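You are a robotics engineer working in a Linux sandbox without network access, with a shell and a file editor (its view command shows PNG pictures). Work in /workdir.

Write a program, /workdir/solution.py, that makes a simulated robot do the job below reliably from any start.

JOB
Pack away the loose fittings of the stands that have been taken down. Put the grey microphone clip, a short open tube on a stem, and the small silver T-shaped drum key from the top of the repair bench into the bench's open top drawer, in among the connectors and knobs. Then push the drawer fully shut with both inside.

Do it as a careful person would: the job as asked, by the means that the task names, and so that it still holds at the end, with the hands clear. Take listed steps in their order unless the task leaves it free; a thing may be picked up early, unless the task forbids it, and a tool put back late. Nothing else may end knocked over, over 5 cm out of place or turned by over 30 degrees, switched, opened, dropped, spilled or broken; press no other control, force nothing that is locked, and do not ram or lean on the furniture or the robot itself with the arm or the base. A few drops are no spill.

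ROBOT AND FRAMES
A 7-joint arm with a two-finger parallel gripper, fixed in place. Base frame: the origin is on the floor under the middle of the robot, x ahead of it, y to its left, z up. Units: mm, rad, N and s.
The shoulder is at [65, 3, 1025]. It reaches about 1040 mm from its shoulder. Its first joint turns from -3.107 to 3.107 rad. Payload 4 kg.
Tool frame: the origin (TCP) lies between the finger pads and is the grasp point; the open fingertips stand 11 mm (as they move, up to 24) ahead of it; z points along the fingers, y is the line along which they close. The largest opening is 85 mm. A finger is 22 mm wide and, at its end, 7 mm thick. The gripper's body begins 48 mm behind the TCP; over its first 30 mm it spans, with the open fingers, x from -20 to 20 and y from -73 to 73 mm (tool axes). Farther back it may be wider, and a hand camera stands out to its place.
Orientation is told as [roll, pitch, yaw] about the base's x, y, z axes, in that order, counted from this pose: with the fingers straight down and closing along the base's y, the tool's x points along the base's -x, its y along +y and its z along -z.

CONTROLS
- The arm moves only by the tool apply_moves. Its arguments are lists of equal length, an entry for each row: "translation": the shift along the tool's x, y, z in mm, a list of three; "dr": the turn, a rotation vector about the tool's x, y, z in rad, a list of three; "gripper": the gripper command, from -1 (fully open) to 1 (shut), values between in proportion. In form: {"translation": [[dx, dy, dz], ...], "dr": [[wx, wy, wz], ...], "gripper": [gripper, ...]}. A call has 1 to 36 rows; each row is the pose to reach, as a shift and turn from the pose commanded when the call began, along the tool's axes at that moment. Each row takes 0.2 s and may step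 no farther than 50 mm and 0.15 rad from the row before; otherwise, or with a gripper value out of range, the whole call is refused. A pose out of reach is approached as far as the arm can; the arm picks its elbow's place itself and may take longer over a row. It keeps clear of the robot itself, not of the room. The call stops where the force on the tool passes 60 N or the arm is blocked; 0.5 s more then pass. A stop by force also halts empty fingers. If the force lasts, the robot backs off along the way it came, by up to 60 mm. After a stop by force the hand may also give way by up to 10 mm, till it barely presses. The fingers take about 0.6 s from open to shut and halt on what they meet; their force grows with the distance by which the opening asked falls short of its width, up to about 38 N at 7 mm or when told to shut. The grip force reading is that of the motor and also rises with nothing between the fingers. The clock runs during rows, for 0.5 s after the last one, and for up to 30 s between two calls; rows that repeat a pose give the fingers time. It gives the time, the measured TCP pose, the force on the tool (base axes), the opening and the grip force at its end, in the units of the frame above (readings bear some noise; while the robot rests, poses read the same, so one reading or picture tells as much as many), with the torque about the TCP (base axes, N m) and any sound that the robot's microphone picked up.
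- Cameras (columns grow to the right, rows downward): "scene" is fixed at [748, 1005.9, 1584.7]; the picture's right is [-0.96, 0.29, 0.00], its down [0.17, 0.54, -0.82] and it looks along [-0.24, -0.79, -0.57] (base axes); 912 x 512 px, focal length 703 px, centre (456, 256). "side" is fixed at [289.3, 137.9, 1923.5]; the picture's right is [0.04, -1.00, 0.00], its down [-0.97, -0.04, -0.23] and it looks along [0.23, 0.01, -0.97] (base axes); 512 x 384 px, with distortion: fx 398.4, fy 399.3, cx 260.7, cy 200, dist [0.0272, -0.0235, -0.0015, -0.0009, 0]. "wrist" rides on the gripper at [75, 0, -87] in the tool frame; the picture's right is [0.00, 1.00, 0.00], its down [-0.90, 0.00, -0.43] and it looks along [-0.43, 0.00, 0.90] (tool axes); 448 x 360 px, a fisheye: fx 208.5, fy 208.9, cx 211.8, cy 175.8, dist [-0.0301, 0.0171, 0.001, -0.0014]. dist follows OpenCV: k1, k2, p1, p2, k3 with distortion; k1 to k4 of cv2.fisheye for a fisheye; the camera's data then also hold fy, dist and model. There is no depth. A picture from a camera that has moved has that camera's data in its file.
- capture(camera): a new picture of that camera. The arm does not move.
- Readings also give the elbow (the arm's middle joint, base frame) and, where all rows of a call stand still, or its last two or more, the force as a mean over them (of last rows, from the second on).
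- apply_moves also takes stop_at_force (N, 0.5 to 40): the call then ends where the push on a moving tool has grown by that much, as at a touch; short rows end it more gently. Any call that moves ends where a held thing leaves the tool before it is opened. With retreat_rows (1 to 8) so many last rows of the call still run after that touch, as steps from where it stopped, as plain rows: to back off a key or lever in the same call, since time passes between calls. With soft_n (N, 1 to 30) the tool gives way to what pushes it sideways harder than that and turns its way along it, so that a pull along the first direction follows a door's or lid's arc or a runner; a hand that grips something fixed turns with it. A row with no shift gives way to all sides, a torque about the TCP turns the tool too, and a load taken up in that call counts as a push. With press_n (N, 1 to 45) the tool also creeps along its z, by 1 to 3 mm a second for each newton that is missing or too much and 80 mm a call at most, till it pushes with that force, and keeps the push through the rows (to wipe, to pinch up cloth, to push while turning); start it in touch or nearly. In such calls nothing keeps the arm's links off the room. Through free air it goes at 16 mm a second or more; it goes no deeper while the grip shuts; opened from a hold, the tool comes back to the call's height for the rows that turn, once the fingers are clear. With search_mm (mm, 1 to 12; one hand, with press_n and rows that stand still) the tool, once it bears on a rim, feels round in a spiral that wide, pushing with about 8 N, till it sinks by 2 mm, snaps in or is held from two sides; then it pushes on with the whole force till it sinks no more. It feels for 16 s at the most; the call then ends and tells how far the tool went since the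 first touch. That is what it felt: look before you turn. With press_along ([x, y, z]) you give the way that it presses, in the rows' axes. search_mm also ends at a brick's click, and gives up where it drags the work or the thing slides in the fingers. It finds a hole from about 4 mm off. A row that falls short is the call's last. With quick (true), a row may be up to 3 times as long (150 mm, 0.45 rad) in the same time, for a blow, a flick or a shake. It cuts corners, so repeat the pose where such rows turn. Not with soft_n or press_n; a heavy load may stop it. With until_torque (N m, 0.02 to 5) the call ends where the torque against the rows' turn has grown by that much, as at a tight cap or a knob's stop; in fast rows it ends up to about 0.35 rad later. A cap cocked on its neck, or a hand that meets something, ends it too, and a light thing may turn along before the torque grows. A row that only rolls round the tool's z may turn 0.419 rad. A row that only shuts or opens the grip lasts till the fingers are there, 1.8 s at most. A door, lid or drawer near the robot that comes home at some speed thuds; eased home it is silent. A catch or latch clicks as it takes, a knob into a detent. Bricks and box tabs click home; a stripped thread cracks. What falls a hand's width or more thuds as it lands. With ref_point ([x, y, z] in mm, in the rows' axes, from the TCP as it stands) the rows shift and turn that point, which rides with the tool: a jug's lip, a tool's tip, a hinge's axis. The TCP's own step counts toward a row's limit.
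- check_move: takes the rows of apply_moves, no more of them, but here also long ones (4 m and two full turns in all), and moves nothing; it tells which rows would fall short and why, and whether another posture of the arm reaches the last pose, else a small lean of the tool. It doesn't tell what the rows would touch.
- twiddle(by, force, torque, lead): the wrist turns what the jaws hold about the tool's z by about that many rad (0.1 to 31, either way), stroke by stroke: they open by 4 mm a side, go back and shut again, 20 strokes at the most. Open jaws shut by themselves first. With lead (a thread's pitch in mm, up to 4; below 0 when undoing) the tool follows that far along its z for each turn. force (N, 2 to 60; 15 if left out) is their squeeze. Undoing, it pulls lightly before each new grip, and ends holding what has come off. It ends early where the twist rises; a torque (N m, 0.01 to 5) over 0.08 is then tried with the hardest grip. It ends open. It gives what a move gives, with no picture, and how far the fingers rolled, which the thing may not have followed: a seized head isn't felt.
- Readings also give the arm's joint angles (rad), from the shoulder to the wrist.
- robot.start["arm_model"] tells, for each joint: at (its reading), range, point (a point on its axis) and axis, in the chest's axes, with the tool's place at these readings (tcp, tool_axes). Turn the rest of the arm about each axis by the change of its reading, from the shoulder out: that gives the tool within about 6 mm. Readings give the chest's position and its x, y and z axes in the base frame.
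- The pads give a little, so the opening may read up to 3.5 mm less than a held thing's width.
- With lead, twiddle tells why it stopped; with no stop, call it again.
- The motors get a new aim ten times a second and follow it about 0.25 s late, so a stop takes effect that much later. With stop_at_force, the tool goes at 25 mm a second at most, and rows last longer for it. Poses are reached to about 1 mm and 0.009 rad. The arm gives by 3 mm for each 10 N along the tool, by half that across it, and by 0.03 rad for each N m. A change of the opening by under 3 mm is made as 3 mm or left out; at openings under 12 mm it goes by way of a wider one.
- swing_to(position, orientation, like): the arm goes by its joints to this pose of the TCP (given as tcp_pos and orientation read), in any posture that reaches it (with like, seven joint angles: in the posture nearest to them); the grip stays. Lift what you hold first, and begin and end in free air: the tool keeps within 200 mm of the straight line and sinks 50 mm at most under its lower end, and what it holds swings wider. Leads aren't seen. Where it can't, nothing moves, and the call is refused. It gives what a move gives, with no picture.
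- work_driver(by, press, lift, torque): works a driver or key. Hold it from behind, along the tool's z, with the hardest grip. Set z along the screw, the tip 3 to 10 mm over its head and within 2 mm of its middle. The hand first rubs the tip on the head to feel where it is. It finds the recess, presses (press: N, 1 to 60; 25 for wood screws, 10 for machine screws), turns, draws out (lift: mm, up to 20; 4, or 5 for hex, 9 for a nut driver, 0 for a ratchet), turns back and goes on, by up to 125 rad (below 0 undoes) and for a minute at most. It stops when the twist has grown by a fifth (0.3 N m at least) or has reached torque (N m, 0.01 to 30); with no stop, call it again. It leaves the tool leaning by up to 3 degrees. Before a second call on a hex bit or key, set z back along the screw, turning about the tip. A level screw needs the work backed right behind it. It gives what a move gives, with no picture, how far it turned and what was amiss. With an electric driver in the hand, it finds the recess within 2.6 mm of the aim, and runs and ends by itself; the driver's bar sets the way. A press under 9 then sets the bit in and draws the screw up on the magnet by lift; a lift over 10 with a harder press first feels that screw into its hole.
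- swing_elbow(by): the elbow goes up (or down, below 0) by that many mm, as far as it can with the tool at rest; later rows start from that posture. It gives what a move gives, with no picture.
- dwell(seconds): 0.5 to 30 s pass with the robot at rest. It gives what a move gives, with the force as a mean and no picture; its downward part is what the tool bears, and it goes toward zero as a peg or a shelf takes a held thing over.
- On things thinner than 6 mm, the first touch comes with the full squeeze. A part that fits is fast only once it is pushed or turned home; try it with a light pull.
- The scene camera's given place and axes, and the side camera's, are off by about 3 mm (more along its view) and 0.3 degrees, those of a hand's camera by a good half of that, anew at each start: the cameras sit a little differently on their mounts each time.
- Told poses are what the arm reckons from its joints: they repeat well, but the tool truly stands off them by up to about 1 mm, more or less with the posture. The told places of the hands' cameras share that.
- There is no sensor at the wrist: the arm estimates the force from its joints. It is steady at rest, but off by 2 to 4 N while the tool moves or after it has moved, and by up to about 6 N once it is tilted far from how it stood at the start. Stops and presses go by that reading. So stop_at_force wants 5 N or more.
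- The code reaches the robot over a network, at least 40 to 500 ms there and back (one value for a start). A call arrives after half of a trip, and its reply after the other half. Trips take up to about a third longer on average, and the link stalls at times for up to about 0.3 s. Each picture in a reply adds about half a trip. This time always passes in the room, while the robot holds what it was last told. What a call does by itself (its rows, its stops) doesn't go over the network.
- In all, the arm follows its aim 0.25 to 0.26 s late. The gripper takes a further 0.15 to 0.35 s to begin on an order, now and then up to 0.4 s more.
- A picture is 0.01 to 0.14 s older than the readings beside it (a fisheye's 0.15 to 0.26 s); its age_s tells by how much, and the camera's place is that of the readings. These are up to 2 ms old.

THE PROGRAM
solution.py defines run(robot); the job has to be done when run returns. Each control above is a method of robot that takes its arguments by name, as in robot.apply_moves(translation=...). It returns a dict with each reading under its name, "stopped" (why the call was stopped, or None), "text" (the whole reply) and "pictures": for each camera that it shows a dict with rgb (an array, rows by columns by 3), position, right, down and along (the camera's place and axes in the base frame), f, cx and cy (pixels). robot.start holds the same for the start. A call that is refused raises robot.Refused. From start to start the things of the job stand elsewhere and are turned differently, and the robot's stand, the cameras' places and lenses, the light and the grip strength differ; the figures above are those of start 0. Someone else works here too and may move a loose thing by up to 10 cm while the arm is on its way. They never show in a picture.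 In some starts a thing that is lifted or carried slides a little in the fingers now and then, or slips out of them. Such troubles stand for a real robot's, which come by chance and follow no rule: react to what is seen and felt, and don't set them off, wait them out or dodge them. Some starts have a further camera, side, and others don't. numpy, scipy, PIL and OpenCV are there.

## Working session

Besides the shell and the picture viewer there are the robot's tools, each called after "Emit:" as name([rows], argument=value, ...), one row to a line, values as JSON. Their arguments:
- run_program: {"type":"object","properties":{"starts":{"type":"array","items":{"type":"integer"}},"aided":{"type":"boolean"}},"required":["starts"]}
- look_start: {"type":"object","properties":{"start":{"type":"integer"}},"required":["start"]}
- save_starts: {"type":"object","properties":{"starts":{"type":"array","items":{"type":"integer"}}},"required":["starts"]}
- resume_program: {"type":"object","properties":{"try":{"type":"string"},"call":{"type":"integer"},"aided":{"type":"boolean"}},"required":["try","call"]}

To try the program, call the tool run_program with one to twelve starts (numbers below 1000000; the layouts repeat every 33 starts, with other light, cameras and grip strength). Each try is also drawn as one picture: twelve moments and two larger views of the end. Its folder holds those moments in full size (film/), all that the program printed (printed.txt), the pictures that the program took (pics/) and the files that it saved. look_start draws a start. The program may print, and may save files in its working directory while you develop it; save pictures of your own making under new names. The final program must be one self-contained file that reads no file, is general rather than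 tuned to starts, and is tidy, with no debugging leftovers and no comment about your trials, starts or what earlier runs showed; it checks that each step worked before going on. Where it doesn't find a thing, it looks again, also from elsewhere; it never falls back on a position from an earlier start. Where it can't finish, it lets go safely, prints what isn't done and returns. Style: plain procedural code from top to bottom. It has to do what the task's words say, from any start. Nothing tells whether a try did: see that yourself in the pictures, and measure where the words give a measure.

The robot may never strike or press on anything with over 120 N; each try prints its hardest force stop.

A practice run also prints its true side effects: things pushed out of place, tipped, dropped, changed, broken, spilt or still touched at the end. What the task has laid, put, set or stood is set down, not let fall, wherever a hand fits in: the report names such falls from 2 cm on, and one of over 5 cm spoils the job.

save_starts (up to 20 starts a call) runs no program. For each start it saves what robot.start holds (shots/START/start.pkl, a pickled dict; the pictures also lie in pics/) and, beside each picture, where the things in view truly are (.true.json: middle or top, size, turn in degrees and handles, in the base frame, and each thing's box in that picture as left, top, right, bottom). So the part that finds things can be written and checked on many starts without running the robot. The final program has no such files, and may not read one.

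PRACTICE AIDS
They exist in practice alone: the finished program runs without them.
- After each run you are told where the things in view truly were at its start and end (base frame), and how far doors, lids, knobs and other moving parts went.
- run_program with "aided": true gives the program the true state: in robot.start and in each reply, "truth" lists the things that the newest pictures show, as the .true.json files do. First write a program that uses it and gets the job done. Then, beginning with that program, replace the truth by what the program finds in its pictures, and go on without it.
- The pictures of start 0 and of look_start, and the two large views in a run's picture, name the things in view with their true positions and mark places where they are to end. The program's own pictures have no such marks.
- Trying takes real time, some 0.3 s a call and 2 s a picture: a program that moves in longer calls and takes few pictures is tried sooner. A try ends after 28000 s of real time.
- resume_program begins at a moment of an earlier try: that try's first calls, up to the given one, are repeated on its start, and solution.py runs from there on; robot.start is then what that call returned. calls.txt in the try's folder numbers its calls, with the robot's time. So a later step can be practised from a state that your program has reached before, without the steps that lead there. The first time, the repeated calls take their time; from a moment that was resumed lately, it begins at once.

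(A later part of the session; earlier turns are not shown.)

```bash
cd /workdir; ls; ls runs; cat build.sh; wc -l src/*; cat src/00_head.py src/10_arm.py
```

```text
a.txt
b.txt
build.sh
dev.py
kin.py
lib.py
lint.py
mont.py
p.out
pics
runs
shots
showlog.py
solution.py
src
start0
summ.py
t_bench.py
t_cal.py
t_col.py
t_det.py
t_e.py
t_fine.py
t_map.py
t_p.py
t_plan.py
t_prof.py
v
003_start0
004_start0
006_start0
006_start1
008_start1335
008_start2669
008_start3303
008_start5284
008_start6606
008_start9910
009_start3315
009_start4307
009_start7271
010_start7271
#!/bin/bash
cd /workdir
cat src/00_head.py src/10_arm.py src/20_see.py src/22_things.py src/30_plan.py src/40_task.py > solution.py
python3 lint.py
if [ "$1" = dev ]; then
  python3 - >> solution.py <<'P'
import re
names=re.findall(r'^def (\w+)\(',open('src/40_task.py').read(),re.M)
print('\n_TRACED =',[n for n in names if n not in('run','aimed_at','overview_pose','holding','pushing_pose','drawer_obstacles')]+['search','fit_bench','mount_error','choose_place','handle_place'])
P
  cat src/dev_wrap.py >> solution.py
fi
  155 src/00_head.py
  126 src/10_arm.py
  180 src/20_see.py
  108 src/22_things.py
  147 src/30_plan.py
  237 src/40_task.py
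   21 src/dev_aided.py
   76 src/dev_run1.py
   25 src/dev_views.py
   50 src/dev_wrap.py
 1125 total
"""Put the microphone clip and the drum key into the open bench drawer and push it shut.

The work is planned in the bench's frame: the origin is on the floor under the bench's front edge,
at the drawer's middle; u points into the bench, v to its left, z up. Lengths are in mm.
A hand pose is [u, v, z, heading, lean]: heading is the direction of the hand's camera side, lean
is how far the fingers point that way from straight down. The fingers always close level.
"""
from functools import cache

import cv2
import numpy as np
from scipy import fft, ndimage
from scipy.optimize import least_squares
from scipy.spatial.transform import Rotation

# The furniture's measures. The drawer's, along u, count from the face of its front panel.
BENCH_Z, UNDERSIDE_Z, BENCH_END_V = 900.0, 862.0, -260.0
PANEL_Z, PANEL_U, PANEL_V = 852.0, 18.0, 232.0
WALL_Z, FLOOR_Z, INNER_U, INNER_V, OUTER_V = 836.0, 724.0, 26.0, 210.0, 218.0
HANDLE_Z, HANDLE_U, HANDLE_RADIUS = 797.0, -34.0, 3.5
SHUT_FACE_U = 12.0
CONTENTS_HEIGHT = 20.0
BENCH_AREA = (-10, 330, -270, 220)

# The appliances behind and beside the working part of the bench: (u0, u1, v0, v1, top).
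APPLIANCES = [(312, 500, -500, 500, 990), (230, 500, -500, -315, 1160)]

# Short pieces of the furniture's edges, and the drawer's gaudy contents: (kind of mark, u, v, z).
BENCH_MARKS = ([("u", 0, v, z) for v in range(-220, 400, 75) for z in (BENCH_Z, UNDERSIDE_Z)]
               + [("v", u, BENCH_END_V, BENCH_Z) for u in range(40, 300, 75)])
DRAWER_MARKS = ([("u", u, v, z) for v in range(-175, 176, 70)
                 for u, z in ((0, PANEL_Z), (PANEL_U, PANEL_Z), (INNER_U, WALL_Z), (INNER_U + 2, FLOOR_Z))]
                + [("v", u, side * v, z) for u in (65, 135) for side in (1, -1)
                   for v, z in ((INNER_V, WALL_Z), (OUTER_V, WALL_Z), (INNER_V, FLOOR_Z))]
                + [("green", PANEL_U / 2, v, PANEL_Z) for v in range(-175, 176, 70)]
                + [("bar", HANDLE_U, v, HANDLE_Z) for v in (-20, 20)]
                + [("specks", u, v, FLOOR_Z + 12) for u in (90, 160) for v in range(-140, 141, 70)])

# How much it counts that a thing has bare surroundings, is smooth inside, and is grey.
MATT, SHINY = (0.0, 0.3, 0.4), (0.5, 0.0, 0.1)
# The warmth and greenness of grey, less those of the bench's wood.
GREY = np.float32([-0.28, -0.05])

# Each way in which a thing can rest: the level and half size of its pattern, the turn in degrees
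# after which it looks the same, its rods (end, end, radius) and its grips (x, y, z, closing
# direction, width, height of the fingertips, cost).
RESTS = {
    "clip standing": {
        "level": 45.5, "span": 56, "period": 180, "look": MATT,
        "rods": [((0, -20, 45.5), (0, 20, 45.5), 16), ((0, 0, 0), (0, 0, 31), 9)],
        "grips": [(0, 0, 45.5, 0, 32, 27, 0), (0, 0, 45.5, np.pi / 2, 40, 27, 1)]},
    "clip on its side": {
        "level": 16, "span": 60, "period": 360, "look": MATT,
        "rods": [((0, -20, 16), (0, 20, 16), 16), ((14.3, 0, 13.7), (44.9, 0, 8.9), 9)],
        "grips": [(5, 0, 16, np.pi / 2, 40, 3, 0), (33, 0, 11, np.pi / 2, 18, 2, 1)]},
    "clip on its end": {
        "level": 20, "span": 60, "period": 360, "look": MATT,
        "rods": [((0, 0, 0), (0, 0, 40), 16), ((14.5, 0, 20), (45.5, 0, 20), 9)],
        "grips": [(0, 0, 28, np.pi / 2, 32, 18, 0)]},
    "key lying": {
        "level": 5, "span": 42, "period": 360, "look": SHINY,
        "rods": [((18, -21, 5), (18, 21, 5), 5), ((-23, 0, 5), (13, 0, 5), 5)],
        "grips": [(-3, 0, 5, np.pi / 2, 10, 0.5, 0), (18, 0, 5, np.pi / 2, 42, 0.5, 0),
                  (0, 0, 5, 0, 46, 0.5, 0)]},
}
THINGS = {"microphone clip": {"rests": ["clip standing", "clip on its side", "clip on its end"], "enough": 0.4},
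          "drum key": {"rests": ["key lying"], "enough": 0.24}}

FULL_OPENING = 85.0
CARRY_HEIGHT = 42.0
STAND_OFF = 75.0
VIEW_DISTANCE = 190.0
TRAVEL_Z = 1010.0
MAP_HALF = 500


# ---------------------------------------------------------------- geometry

def wrap(angle):
    return (angle + np.pi) % (2 * np.pi) - np.pi


def turn(angle):
    c, s = np.cos(angle), np.sin(angle)
    return np.array([[c, -s, 0], [s, c, 0], [0, 0, 1]])


def hand_axes(heading, lean):
    """The tool's x, y and z as columns."""
    c, s = np.cos(lean), np.sin(lean)
    return turn(heading) @ np.array([[c, 0, s], [0, -1, 0], [s, 0, -c]])


def to_base(bench, pose):
    position = bench["origin"] + turn(bench["yaw"]) @ pose[:3]
    return position, hand_axes(pose[3] + bench["yaw"], pose[4])


def shifted(pose, u=0.0, v=0.0, z=0.0, back=0.0):
    """The pose, shifted along the bench's axes and back along the fingers."""
    shift = np.array([u, v, z]) - back * hand_axes(pose[3], pose[4])[:, 2]
    return pose + np.r_[shift, 0, 0]


def placed(thing, points):
    """Points of a thing's own frame in the bench's frame."""
    return np.asarray(points, float) @ turn(thing["yaw"]).T + thing["at"]


def rod_axes(a, b):
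    along = (b - a) / np.linalg.norm(b - a)
    side = np.cross(along, [0, 0, 1] if abs(along[2]) < 0.9 else [1, 0, 0])
    side /= np.linalg.norm(side)
    return along, side, np.cross(along, side)


@cache
def surface_points(rest):
    points = []
    angles = np.arange(16)[:, None] * np.pi / 8
    for a, b, radius in RESTS[rest]["rods"]:
        a, b = np.array(a, float), np.array(b, float)
        _, side, up = rod_axes(a, b)
        ring = radius * (np.cos(angles) * side + np.sin(angles) * up)
        points += [middle + ring for middle in np.linspace(a, b, 9)]
    return np.vstack(points)


def tip_reach(opening):
    """How far the fingertips stand ahead of the TCP; the fingers swing on links."""
    return np.sqrt(57.5 ** 2 - (opening / 2 - 5.5) ** 2) - 33.0


def hand_points(opening):
    """Points that outline the fingers, the gripper, its cameras and the wrist, in tool axes."""
    tip, half = tip_reach(opening), opening / 2
    boxes = [(60, 98, -14, 14, -116, -82, 10), (-56, -38, -17, 17, -130, -88, 10),
             (40, 78, -47, 47, -168, -143, 12)]
    for s in (1, -1):
        boxes += [(-11, 11, s * half, s * (half + 7), tip - 26, tip, 4),
                  (-11, 11, s * half, s * (half + 14), tip - 38, tip - 26, 7),
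                  (-18, 18, s * half, s * (half + 28), tip - 62, tip - 38, 10),
                  (-20, 20, s * 10, s * (62 + 0.13 * opening), -85, tip - 62, 10)]
    points = []
    for box in boxes:
        sides = [np.linspace(lo, hi, 2 + int(abs(hi - lo) / box[6])) for lo, hi in zip(box[0:6:2], box[1:6:2])]
        grid = np.stack(np.meshgrid(*sides), -1).reshape(-1, 3)
        faces = sum((grid[:, i] == sides[i][0]) * 1 + (grid[:, i] == sides[i][-1]) for i in range(3))
        points.append(grid[faces >= 2])
    angles = np.arange(16) * np.pi / 8
    for z in np.arange(-72, -320, -16):
        radius = 40 if z > -120 else 47
        points.append(np.c_[radius * np.cos(angles), radius * np.sin(angles), np.full(16, z)])
    return np.vstack(points)


# ---------------------------------------------------------------- the arm

def arm_measures(start):
    model = start["arm_model"]
    points = np.array(model["point"])
    return {"shoulder": np.r_[points[0][:2], points[1][2]] + start["chest position"],
            "upper": np.linalg.norm(points[3] - points[1]),
            "lower": np.linalg.norm(points[5] - points[3]),
            "hand": np.linalg.norm(model["tcp"] - points[5])}


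def posture(job, pose):
    """Joint angles for the pose with the elbow up, or None where they come near a limit."""
    arm = job["arm"]
    position, axes = to_base(job["bench"], pose)
    wrist = position - arm["hand"] * axes[:, 2] - arm["shoulder"]
    cosine = (wrist @ wrist - arm["upper"] ** 2 - arm["lower"] ** 2) / (2 * arm["upper"] * arm["lower"])
    if not np.cos(2.4) < cosine < np.cos(0.38):
        return None
    q1, q4 = np.arctan2(wrist[1], wrist[0]), np.arccos(cosine)
    q2 = (np.arctan2(np.hypot(*wrist[:2]), wrist[2])
          - np.arctan2(arm["lower"] * np.sin(q4), arm["upper"] + arm["lower"] * cosine))
    rest = (turn(q1) @ Rotation.from_euler("y", q2 + q4).as_matrix()).T @ axes @ turn(np.pi)
    q5, q6 = -np.arctan2(rest[1, 2], rest[0, 2]), np.arccos(np.clip(rest[2, 2], -1, 1))
    q7 = -np.arctan2(rest[2, 1], -rest[2, 0])
    wound = abs(pose[3] + job["bench"]["yaw"] - q1 - q7) > np.pi
    if wound or abs(q5) > 1.6 or not 0.25 < q6 < 1.95 or abs(q7) > 2.8:
        return None
    return [float(q) for q in (q1, q2, 0, q4, q5, q6, q7)]


def unwound(job, pose):
    """The same pose with the heading that the last joint reaches without passing its stop."""
    ahead = to_base(job["bench"], pose)[0] - job["arm"]["shoulder"]
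    outward = np.arctan2(ahead[1], ahead[0]) - job["bench"]["yaw"]
    return np.r_[pose[:3], outward + wrap(pose[3] - outward), pose[4]]


def in_reach(job, *poses):
    """Whether the straight ways from pose to pose are in reach."""
    way = [p for a, b in zip(poses, poses[1:]) for p in np.linspace(a, b, 5)]
    return all(posture(job, p) for p in way or poses)


def measured_axes(reading):
    return Rotation.from_euler("xyz", reading["orientation"]).as_matrix() @ np.diag([-1.0, 1, -1])


def hand_pose(job):
    bench, now = job["bench"], job["now"]
    position = turn(-bench["yaw"]) @ (now["tcp_pos"] - bench["origin"])
    axes = turn(-bench["yaw"]) @ measured_axes(now)
    heading = np.arctan2(axes[0, 1], -axes[1, 1])
    return unwound(job, np.r_[position, heading, np.arctan2(axes[2, 0], -axes[2, 2])])


def send(job, poses, **options):
    """Run through the poses, one to a row. False if the arm stopped or fell short."""
    for first in range(0, len(poses), 36):
        here, axes = np.array(job["now"]["tcp_pos"]), measured_axes(job["now"])
        rows = [to_base(job["bench"], pose) for pose in poses[first:first + 36]]
        job["now"] = job["robot"].apply_moves(
            translation=[(axes.T @ (position - here)).tolist() for position, _ in rows],
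            dr=[Rotation.from_matrix(axes.T @ goal).as_rotvec().tolist() for _, goal in rows],
            gripper=[1 - 2 * job["opening"] / FULL_OPENING] * len(rows), **options)
        if job["now"]["stopped"] or np.linalg.norm(rows[-1][0] - job["now"]["tcp_pos"]) > 12:
            return False
    return True


def move(job, *poses, step=28.0, **options):
    """Move straight from pose to pose by at most step mm a row, easing out of and into each."""
    rows, here = [], hand_pose(job)
    for goal in poses:
        length = max(np.linalg.norm((goal - here)[:3]) / step, np.linalg.norm((goal - here)[3:]) / 0.125)
        speeds = np.r_[0.4, np.ones(int(np.ceil(max(length - 0.8, 0)))), 0.4]
        rows += [here + share * (goal - here) for share in np.cumsum(speeds) / speeds.sum()]
        here = goal
    leg = 36 if abs(rows[-1][3] - rows[0][3]) < 2.8 else 22
    return all(send(job, rows[i:i + leg], **options) for i in range(0, len(rows), leg))


def set_opening(job, opening):
    job["opening"] = float(np.clip(opening, 0, FULL_OPENING))
    job["now"] = job["robot"].apply_moves(translation=[[0, 0, 0]] * 4, dr=[[0, 0, 0]] * 4,
                                          gripper=[1 - 2 * job["opening"] / FULL_OPENING] * 4)


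def swing(job, pose):
    """Go to the pose by the joints, into the posture with the elbow up."""
    position, _ = to_base(job["bench"], pose)
    orientation = [0.0, float(pose[4]), float(wrap(pose[3] + job["bench"]["yaw"] - np.pi))]
    try:
        job["now"] = job["robot"].swing_to(position=position.tolist(), orientation=orientation,
                                           like=posture(job, pose))
    except job["robot"].Refused:
        return move(job, pose)
    return not job["now"]["stopped"]


def rise(job):
    """Straight up to the height for travel, and back along the fingers where the reach ends."""
    here = hand_pose(job)
    if here[2] > TRAVEL_Z - 5:
        return True
    up = shifted(here, z=TRAVEL_Z - here[2])
    if not posture(job, up) and here[2] > BENCH_Z:
        up = shifted(here, back=(TRAVEL_Z - here[2]) / np.cos(here[4]))
    return move(job, up)


def travel(job, pose):
    """Take the empty hand to the pose, over all that stands on the bench."""
    if not rise(job):
        return False
    above = shifted(pose, back=max(TRAVEL_Z - pose[2], 0) / np.cos(pose[4]))
    if pose[2] < BENCH_Z + 50:
        above = shifted(pose, z=TRAVEL_Z - pose[2])
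    if in_reach(job, hand_pose(job), above) and abs(job["now"]["joint angles"][2]) < 0.8:
        if move(job, above, pose, step=40):
            return True
        if job["now"]["stopped"] or not rise(job):
            return False
    return swing(job, above) and move(job, pose)
```

```bash
cd /workdir; cat src/20_see.py src/22_things.py
```

```text
# ---------------------------------------------------------------- pictures

def project(view, points):
    """The pixels of points in the base frame; far outside for points that the lens doesn't see."""
    axes = np.array([view["right"], view["down"], view["along"]], np.float32)
    x, y, z = np.moveaxis((np.float32(points) - np.float32(view["position"])) @ axes.T, -1, 0)
    aside = np.hypot(x, y) + 1e-6
    angle, k = np.arctan2(aside, z), np.float32(view.get("dist", np.zeros(5)))
    if view.get("model") == "fisheye":
        radius = angle * np.polyval(np.r_[k[::-1], np.float32(1)], angle ** 2)
    else:
        slope = np.tan(np.minimum(angle, 0.8))
        radius = slope * (1 + k[0] * slope ** 2 + k[1] * slope ** 4)
    scale = np.where(angle < 1.5, radius, 9) / aside
    return np.float32(np.stack([view["cx"] + view["f"] * x * scale,
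                                view["cy"] + view.get("fy", view["f"]) * y * scale], -1))


def view_of(reading, camera):
    """A camera's data with layers: light, warmth and greenness as logarithms, and what is in sight."""
    view = dict(reading["pictures"][camera])
    red, green, blue = cv2.split(np.log(cv2.GaussianBlur(np.float32(view["rgb"]), (0, 0), 0.6) + 12))
    seen = np.ones(red.shape, np.float32)
    if camera == "wrist":
        rows, columns = np.indices(red.shape)
        seen[np.hypot(columns - view["cx"], rows - view["cy"]) > 1.09 * view["f"]] = 0
        hand, tip = hand_points(reading["width"]), tip_reach(reading["width"])
        hand = hand[(abs(hand[:, 0]) <= 20) & (hand[:, 2] >= -85)]
        pixels = np.rint(project(view, hand @ measured_axes(reading).T + reading["tcp_pos"])).astype(np.int32)
        parts = [hand[:, 2] < tip - 61]
        for side in (hand[:, 1] >= 0, hand[:, 1] <= 0):
            parts += [side & (hand[:, 2] > tip - 39) & (abs(hand[:, 0]) < 12), side & (hand[:, 2] < tip - 37)]
        for part in parts:
            cv2.fillConvexPoly(seen, cv2.convexHull(pixels[part]), 0)
    seen = cv2.erode(seen, np.ones((5, 5)), borderValue=0)
    view["layers"] = cv2.merge([(red + green + blue) / 3, red - blue, 2 * green - red - blue, seen])
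    return view


def remounted(view, mount):
    """The view with its camera turned and shifted by the mount's error, given in the camera's axes."""
    axes = np.array([view["right"], view["down"], view["along"]])
    right, down, along = Rotation.from_rotvec(mount[:3]).as_matrix() @ axes
    return dict(view, right=right, down=down, along=along, position=view["position"] + mount[3:] @ axes)


def look(job):
    """A picture from the wrist, taken once the arm has come to rest."""
    job["now"] = job["robot"].dwell(seconds=0.5)
    reading = dict(job["now"], pictures=job["robot"].capture(camera="wrist")["pictures"])
    return remounted(view_of(reading, "wrist"), job["mount"])


def sample(view, bench, points):
    """The view's layers at a table of points in the bench's frame."""
    pixels = project(view, np.float32(points) @ np.float32(turn(bench["yaw"]).T) + np.float32(bench["origin"]))
    return cv2.remap(view["layers"], pixels, None, cv2.INTER_LINEAR)


def level_grid(us, vs, z):
    return np.stack(np.broadcast_arrays(np.float32(us)[:, None], np.float32(vs), np.float32(z)), -1)


# ---------------------------------------------------------------- finding the bench and its drawer

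def mark_map(plan, kind, step):
    """How clearly a plan view shows an edge across u or v, a green or bright bar, or coloured specks."""
    if kind == "v":
        return mark_map(cv2.transpose(plan), "u", step).T
    length, gap = int(70 / step) | 1, max(round(7 / step), 1)
    seen = cv2.erode(np.float32(plan[..., 3] > 0.99), np.ones((3, length)))
    if kind == "specks":
        tint = (plan - cv2.blur(plan, (length, length))) ** 2 @ np.float32([0, 1, 1, 0])
        share = cv2.blur(np.float32(tint > 0.25) * seen, (length, length))
        return np.minimum(share / 0.06, 1)
    plan = cv2.blur(plan, (length, 1))
    if kind == "green":
        green, inward = cv2.blur(plan[..., 2] - plan[..., 1], (1, gap | 1)), -round(20 / step)
        return np.tanh((green - np.roll(green, inward, 0)) / 0.25) * seen * np.roll(seen, inward, 0)
    if kind == "bar":
        light = plan[..., 0]
        ridge = light - np.max([np.roll(light, shift * gap, 0) for shift in (-2, -1, 1, 2)], axis=0)
        return 3 * np.tanh(np.maximum(ridge, 0) / 0.25) * seen
    change = cv2.Sobel(plan, cv2.CV_32F, 0, 1, ksize=1)
    strength = np.tanh(np.sqrt((change * change) @ np.float32([1, 1, 1, 0])) / (0.12 + 0.04 * step)) * seen
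    return (strength - cv2.blur(strength, (1, int(120 / step) | 1))) * seen


def fit_bench(views, guess, span, step, turns, faces):
    """The frame near the guess, and the drawer's place in it, at which most of their edges show."""
    margin, count = int(480 / step), 2 * int(span / step) + 1
    size = count + 2 * margin
    half = int(size / 2 * (1 + np.sin(min(max(np.abs(turns)), 0.45))))
    line = np.arange(-half, half + 1) * step
    kinds = {(kind, z) for kind, _, _, z in BENCH_MARKS + DRAWER_MARKS}
    plans = {z: [sample(view, guess, level_grid(line, line, z)) for view in views] for z in {z for _, z in kinds}}
    faces = np.arange(round(faces[0] / step), round(faces[1] / step) + 1)
    best = {"score": -np.inf}
    for angle in turns:
        spin = turn(-angle)[:2, :2]
        warp = np.c_[spin, half - spin @ [size // 2, size // 2]]
        turned = {z: [cv2.warpAffine(plan, warp, (size, size), flags=cv2.WARP_INVERSE_MAP | cv2.INTER_LINEAR)
                      for plan in plans[z]] for z in plans}
        maps = {(kind, z): sum(mark_map(plan, kind, step) for plan in turned[z]) for kind, z in kinds}
        fixed, sliding = (sum(maps[kind, z][margin + first + round(u / step):, margin + round(v / step):]
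                              [:count + more, :count] for kind, u, v, z in marks)
                          for marks, first, more in ((BENCH_MARKS, 0, 0), (DRAWER_MARKS, faces[0], len(faces) - 1)))
        slid = np.stack([sliding[i:i + count] for i in range(len(faces))])
        scores = fixed + slid.max(0)
        row, column = np.unravel_index(scores.argmax(), scores.shape)
        if scores[row, column] > best["score"]:
            shift = turn(guess["yaw"] + angle) @ [(row - count // 2) * step, (column - count // 2) * step, 0]
            best = {"origin": guess["origin"] + shift, "yaw": guess["yaw"] + angle,
                    "face": faces[slid[:, row, column].argmax()] * step, "score": scores[row, column]}
    return best


def coloured_spots(view, bench):
    """The middles of the coloured spots in the drawer, as points of the base frame at their usual height."""
    corner = np.array([bench["face"] + INNER_U, -INNER_V, FLOOR_Z + 13])
    plan = sample(view, bench, level_grid(np.arange(corner[0], 0), np.arange(-INNER_V, INNER_V), corner[2]))
    tint = np.linalg.norm(plan[..., 1:3] - np.median(plan[..., 1:3], (0, 1)), axis=2)
    hidden = cv2.dilate(np.uint8(plan[..., 3] < 0.99), np.ones((7, 7)), borderValue=1)
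    count, labels, stats, middles = cv2.connectedComponentsWithStats(np.uint8(tint > 0.45))
    whole = [i for i in range(1, count) if 60 < stats[i, cv2.CC_STAT_AREA] < 700 and not hidden[labels == i].any()]
    return (np.c_[middles[whole, ::-1], np.zeros(len(whole))] + corner) @ turn(bench["yaw"]).T + bench["origin"]


def mount_error(views, bench):
    """The wrist camera's turn and shift that make its rays to the same spots meet."""
    spots = [coloured_spots(view, bench) for view in views]
    anchors = max(spots, key=len)
    rays, paired = np.zeros((len(anchors), len(views), 3)), np.zeros((len(anchors), len(views)))
    for i, (view, own) in enumerate(zip(views, spots)):
        if len(own):
            apart = np.linalg.norm(anchors[:, None] - own, axis=2)
            ray = (own[apart.argmin(1)] - view["position"]) @ np.array([view["right"], view["down"], view["along"]]).T
            rays[:, i], paired[:, i] = ray / np.linalg.norm(ray, axis=1)[:, None], apart.min(1) < 14
    rays, paired = rays[paired.sum(1) > 1], paired[paired.sum(1) > 1]
    if len(rays) < 5:
        return np.zeros(6)
    spread = np.array([0.005, 0.005, 0.005, 2, 2, 2.5])

    def misses(scaled):
        moved = [remounted(view, scaled * spread) for view in views]
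        eyes = np.array([view["position"] for view in moved])
        ways = np.einsum("svi,vij->svj", rays, [[view["right"], view["down"], view["along"]] for view in moved])
        across = (np.eye(3) - ways[..., None] * ways[..., None, :]) * paired[..., None, None]
        points = np.linalg.solve(across.sum(1), np.einsum("svij,vj->si", across, eyes)[..., None])[..., 0]
        return np.r_[np.einsum("svij,svj->svi", across, points[:, None] - eyes).ravel(), scaled]

    return least_squares(misses, np.zeros(6), loss="soft_l1", f_scale=0.7).x * spread


def handle_place(view, bench):
    """Where along u the drawer's handle shows, or None."""
    us = np.arange(-430.0, 10)
    clearness = mark_map(sample(view, bench, level_grid(us, np.arange(-40, 41), HANDLE_Z)), "bar", 1)[:, 40]
    return us[clearness > clearness.max() - 0.2].mean() if clearness.max() > 2 else None


def contents_map(views, bench):
    """Where the drawer's floor isn't bare in any of the views."""
    us, vs = np.arange(round(bench["face"]), 40), np.arange(-INNER_V, INNER_V, dtype=int)
    taken = np.zeros((len(us), len(vs)), np.uint8)
    for height in (3, 10):
        bare = np.zeros_like(taken)
        for view in views:
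            plan = sample(view, bench, level_grid(us, vs, FLOOR_Z + height))
            floor = (cv2.medianBlur(np.uint8(np.clip(plan[..., :3] * 35 + 50, 0, 255)), 61) - 49.5) / 35
            odd = np.linalg.norm((plan[..., :3] - floor) * [1, 1.5, 1], axis=2) > 0.2
            odd |= edge_field(plan[..., :3])[..., 2] > 0.05 ** 2
            odd = ndimage.binary_fill_holes(cv2.morphologyEx(np.uint8(odd), cv2.MORPH_CLOSE, disc(3)))
            bare |= ~odd & (plan[..., 3] > 0.99)
        taken |= cv2.morphologyEx(1 - bare, cv2.MORPH_OPEN, disc(2))
    mask = blank_map() + 1
    mask[np.ix_(us + MAP_HALF, vs + MAP_HALF)] = taken
    return mask


# ---------------------------------------------------------------- finding the things

def eye_of(view, bench):
    return turn(-bench["yaw"]) @ (view["position"] - bench["origin"])


def rods_as_seen(thing, eye, level):
    """Where on a level plane the eye sees the points of each of the thing's two rods."""
    points = placed(thing, surface_points(thing["rest"]))
    return np.split(eye[:2] + (points[:, :2] - eye[:2]) * (eye[2] - level) / (eye[2] - points[:, 2:]), 2)


def edge_field(image):
    """The cosine and sine of twice the direction in which the image changes, times the change squared."""
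    du, dv = (cv2.Sobel(image, cv2.CV_32F, *order, scale=1 / 8).reshape(*image.shape[:2], -1)
              for order in ((0, 1), (1, 0)))
    return np.dstack([(du * du - dv * dv).sum(2), 2 * (du * dv).sum(2), (du * du + dv * dv).sum(2)])


def clues(plan, wood, step):
    """Of a plan view: the edges' directions and strength, how far from grey it is, and what is in sight."""
    seen = cv2.erode(np.float32(plan[..., 3] > 0.99), np.ones((3, 3)))
    field = edge_field(plan[..., :3] * np.float32([1, 2, 1]))
    field /= field[..., 2:] + (0.02 * step) ** 2
    tint = np.minimum(np.linalg.norm(plan[..., 1:3] - wood - GREY, axis=2) / np.linalg.norm(GREY), 1.5)
    return np.array([*cv2.split(field), tint, seen]) * seen


def pattern(thing, eye, level, step):
    """The weights that the clues get around the thing, as the eye sees it on a level plane."""
    half = int(RESTS[thing["rest"]]["span"] / step)
    shape = np.zeros((2 * half + 1, 2 * half + 1), np.uint8)
    for flat in rods_as_seen(thing, eye, level):
        corners = np.rint(16 * ((flat - thing["at"][:2]) / step + half))[:, ::-1].astype(np.int32)
        cv2.fillConvexPoly(shape, cv2.convexHull(corners), 255, cv2.LINE_8, 4)
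    field = edge_field(cv2.GaussianBlur(shape / np.float32(255), (0, 0), 0.9))
    field /= field[..., 2].sum()
    inner = np.float32(cv2.distanceTransform(shape, cv2.DIST_L2, 3) * step > 3)
    ring = np.float32(abs(cv2.distanceTransform(255 - shape, cv2.DIST_L2, 3) * step - 7) < 3)
    inner, ring = inner / inner.sum(), ring / ring.sum()
    bare, smooth, grey = RESTS[thing["rest"]]["look"]
    return np.array([field[..., 0], field[..., 1], -bare * ring - smooth * inner, -grey * inner, field[..., 2]])


def match(job, view, rest, middle, reach, yaws, step):
    """The best fit of a resting thing within reach of the middle, with its score."""
    level = middle[2] + RESTS[rest]["level"]
    count, eye = int(reach / step), eye_of(view, job["bench"])
    half = count + int(RESTS[rest]["span"] / step)
    line = np.arange(-half, half + 1) * step
    plan = sample(view, job["bench"], level_grid(middle[0] + line, middle[1] + line, level))
    size = [fft.next_fast_len(len(line), real=True)] * 2
    spectrum = fft.rfft2(clues(plan, job["wood"], step), size)
    best = {"rest": rest, "at": middle, "yaw": 0.0, "score": -1.0}
    for yaw in yaws if plan[..., 3].any() else []:
        weights = pattern({"rest": rest, "at": middle, "yaw": yaw}, eye, level, step)
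        product = spectrum * fft.rfft2(weights, size).conj()
        total, in_sight = fft.irfft2([product[:4].sum(0), product[4]], size)[:, :2 * count + 1, :2 * count + 1]
        scores = total / np.maximum(in_sight, 0.8)
        row, column = np.unravel_index(scores.argmax(), scores.shape)
        if scores[row, column] > best["score"]:
            best = {"rest": rest, "at": middle + np.array([row - count, column - count, 0]) * step, "yaw": yaw,
                    "score": scores[row, column]}
    return best


def refine(job, view, thing):
    for reach, spread, step in ((6, 15, 1.0), (2, 3, 0.5)):
        yaws = thing["yaw"] + np.radians(np.linspace(-spread, spread, 7))
        thing = match(job, view, thing["rest"], thing["at"], reach, yaws, step)
    return thing


def search(job, view, name, area, z):
    """The best fit of the named thing, resting at the height z in the area (u0, u1, v0, v1), or None."""
    tiles = [np.array([u, v, z]) for u in np.arange(area[0], area[1], 70) + 35
             for v in np.arange(area[2], area[3], 70) + 35]
    fits = []
    for rest in THINGS[name]["rests"]:
        yaws = np.radians(np.arange(0, RESTS[rest]["period"], 15))
        rough = sorted((match(job, view, rest, tile, 36, yaws, 1.5) for tile in tiles), key=lambda fit: -fit["score"])
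        fits += [refine(job, view, fit) for fit in rough[:4] if fit["score"] > THINGS[name]["enough"] / 2]
    fits = [fit for fit in fits if fit["score"] > THINGS[name]["enough"]]
    return max(fits, key=lambda fit: fit["score"], default=None)


def around(thing, reach):
    u, v, _ = thing["at"]
    return u - reach, u + reach, v - reach, v + reach


def bench_colour(view, bench):
    plan = sample(view, bench, level_grid(np.arange(10, 300, 4), np.arange(-250, 200, 4), BENCH_Z))
    return np.median(plan[plan[..., 3] > 0.99][:, 1:3], axis=0)


def clutter(job, view, thing):
    """What else stands on the bench, as obstacles: all that isn't wood, and higher where it is broad."""
    line = np.arange(-MAP_HALF, MAP_HALF)
    plan = sample(view, job["bench"], level_grid(line, line, BENCH_Z + 3))
    mask = np.uint8(np.linalg.norm(plan[..., 1:3] - job["wood"], axis=2) > 0.15) & (plan[..., 3] > 0.99)
    own = np.max([map_hull(flat) for flat in rods_as_seen(thing, eye_of(view, job["bench"]), BENCH_Z + 3)], axis=0)
    mask &= map_box(5, MAP_HALF, BENCH_END_V + 5, MAP_HALF) & ~cv2.dilate(own, disc(5))
    return ([obstacle(cv2.morphologyEx(mask, cv2.MORPH_OPEN, disc(1)), BENCH_Z + 8, 2),
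             obstacle(cv2.morphologyEx(mask, cv2.MORPH_OPEN, disc(14)), BENCH_Z + 30, 2)]
            + [obstacle(map_box(*box), top, 5) for *box, top in APPLIANCES])
```

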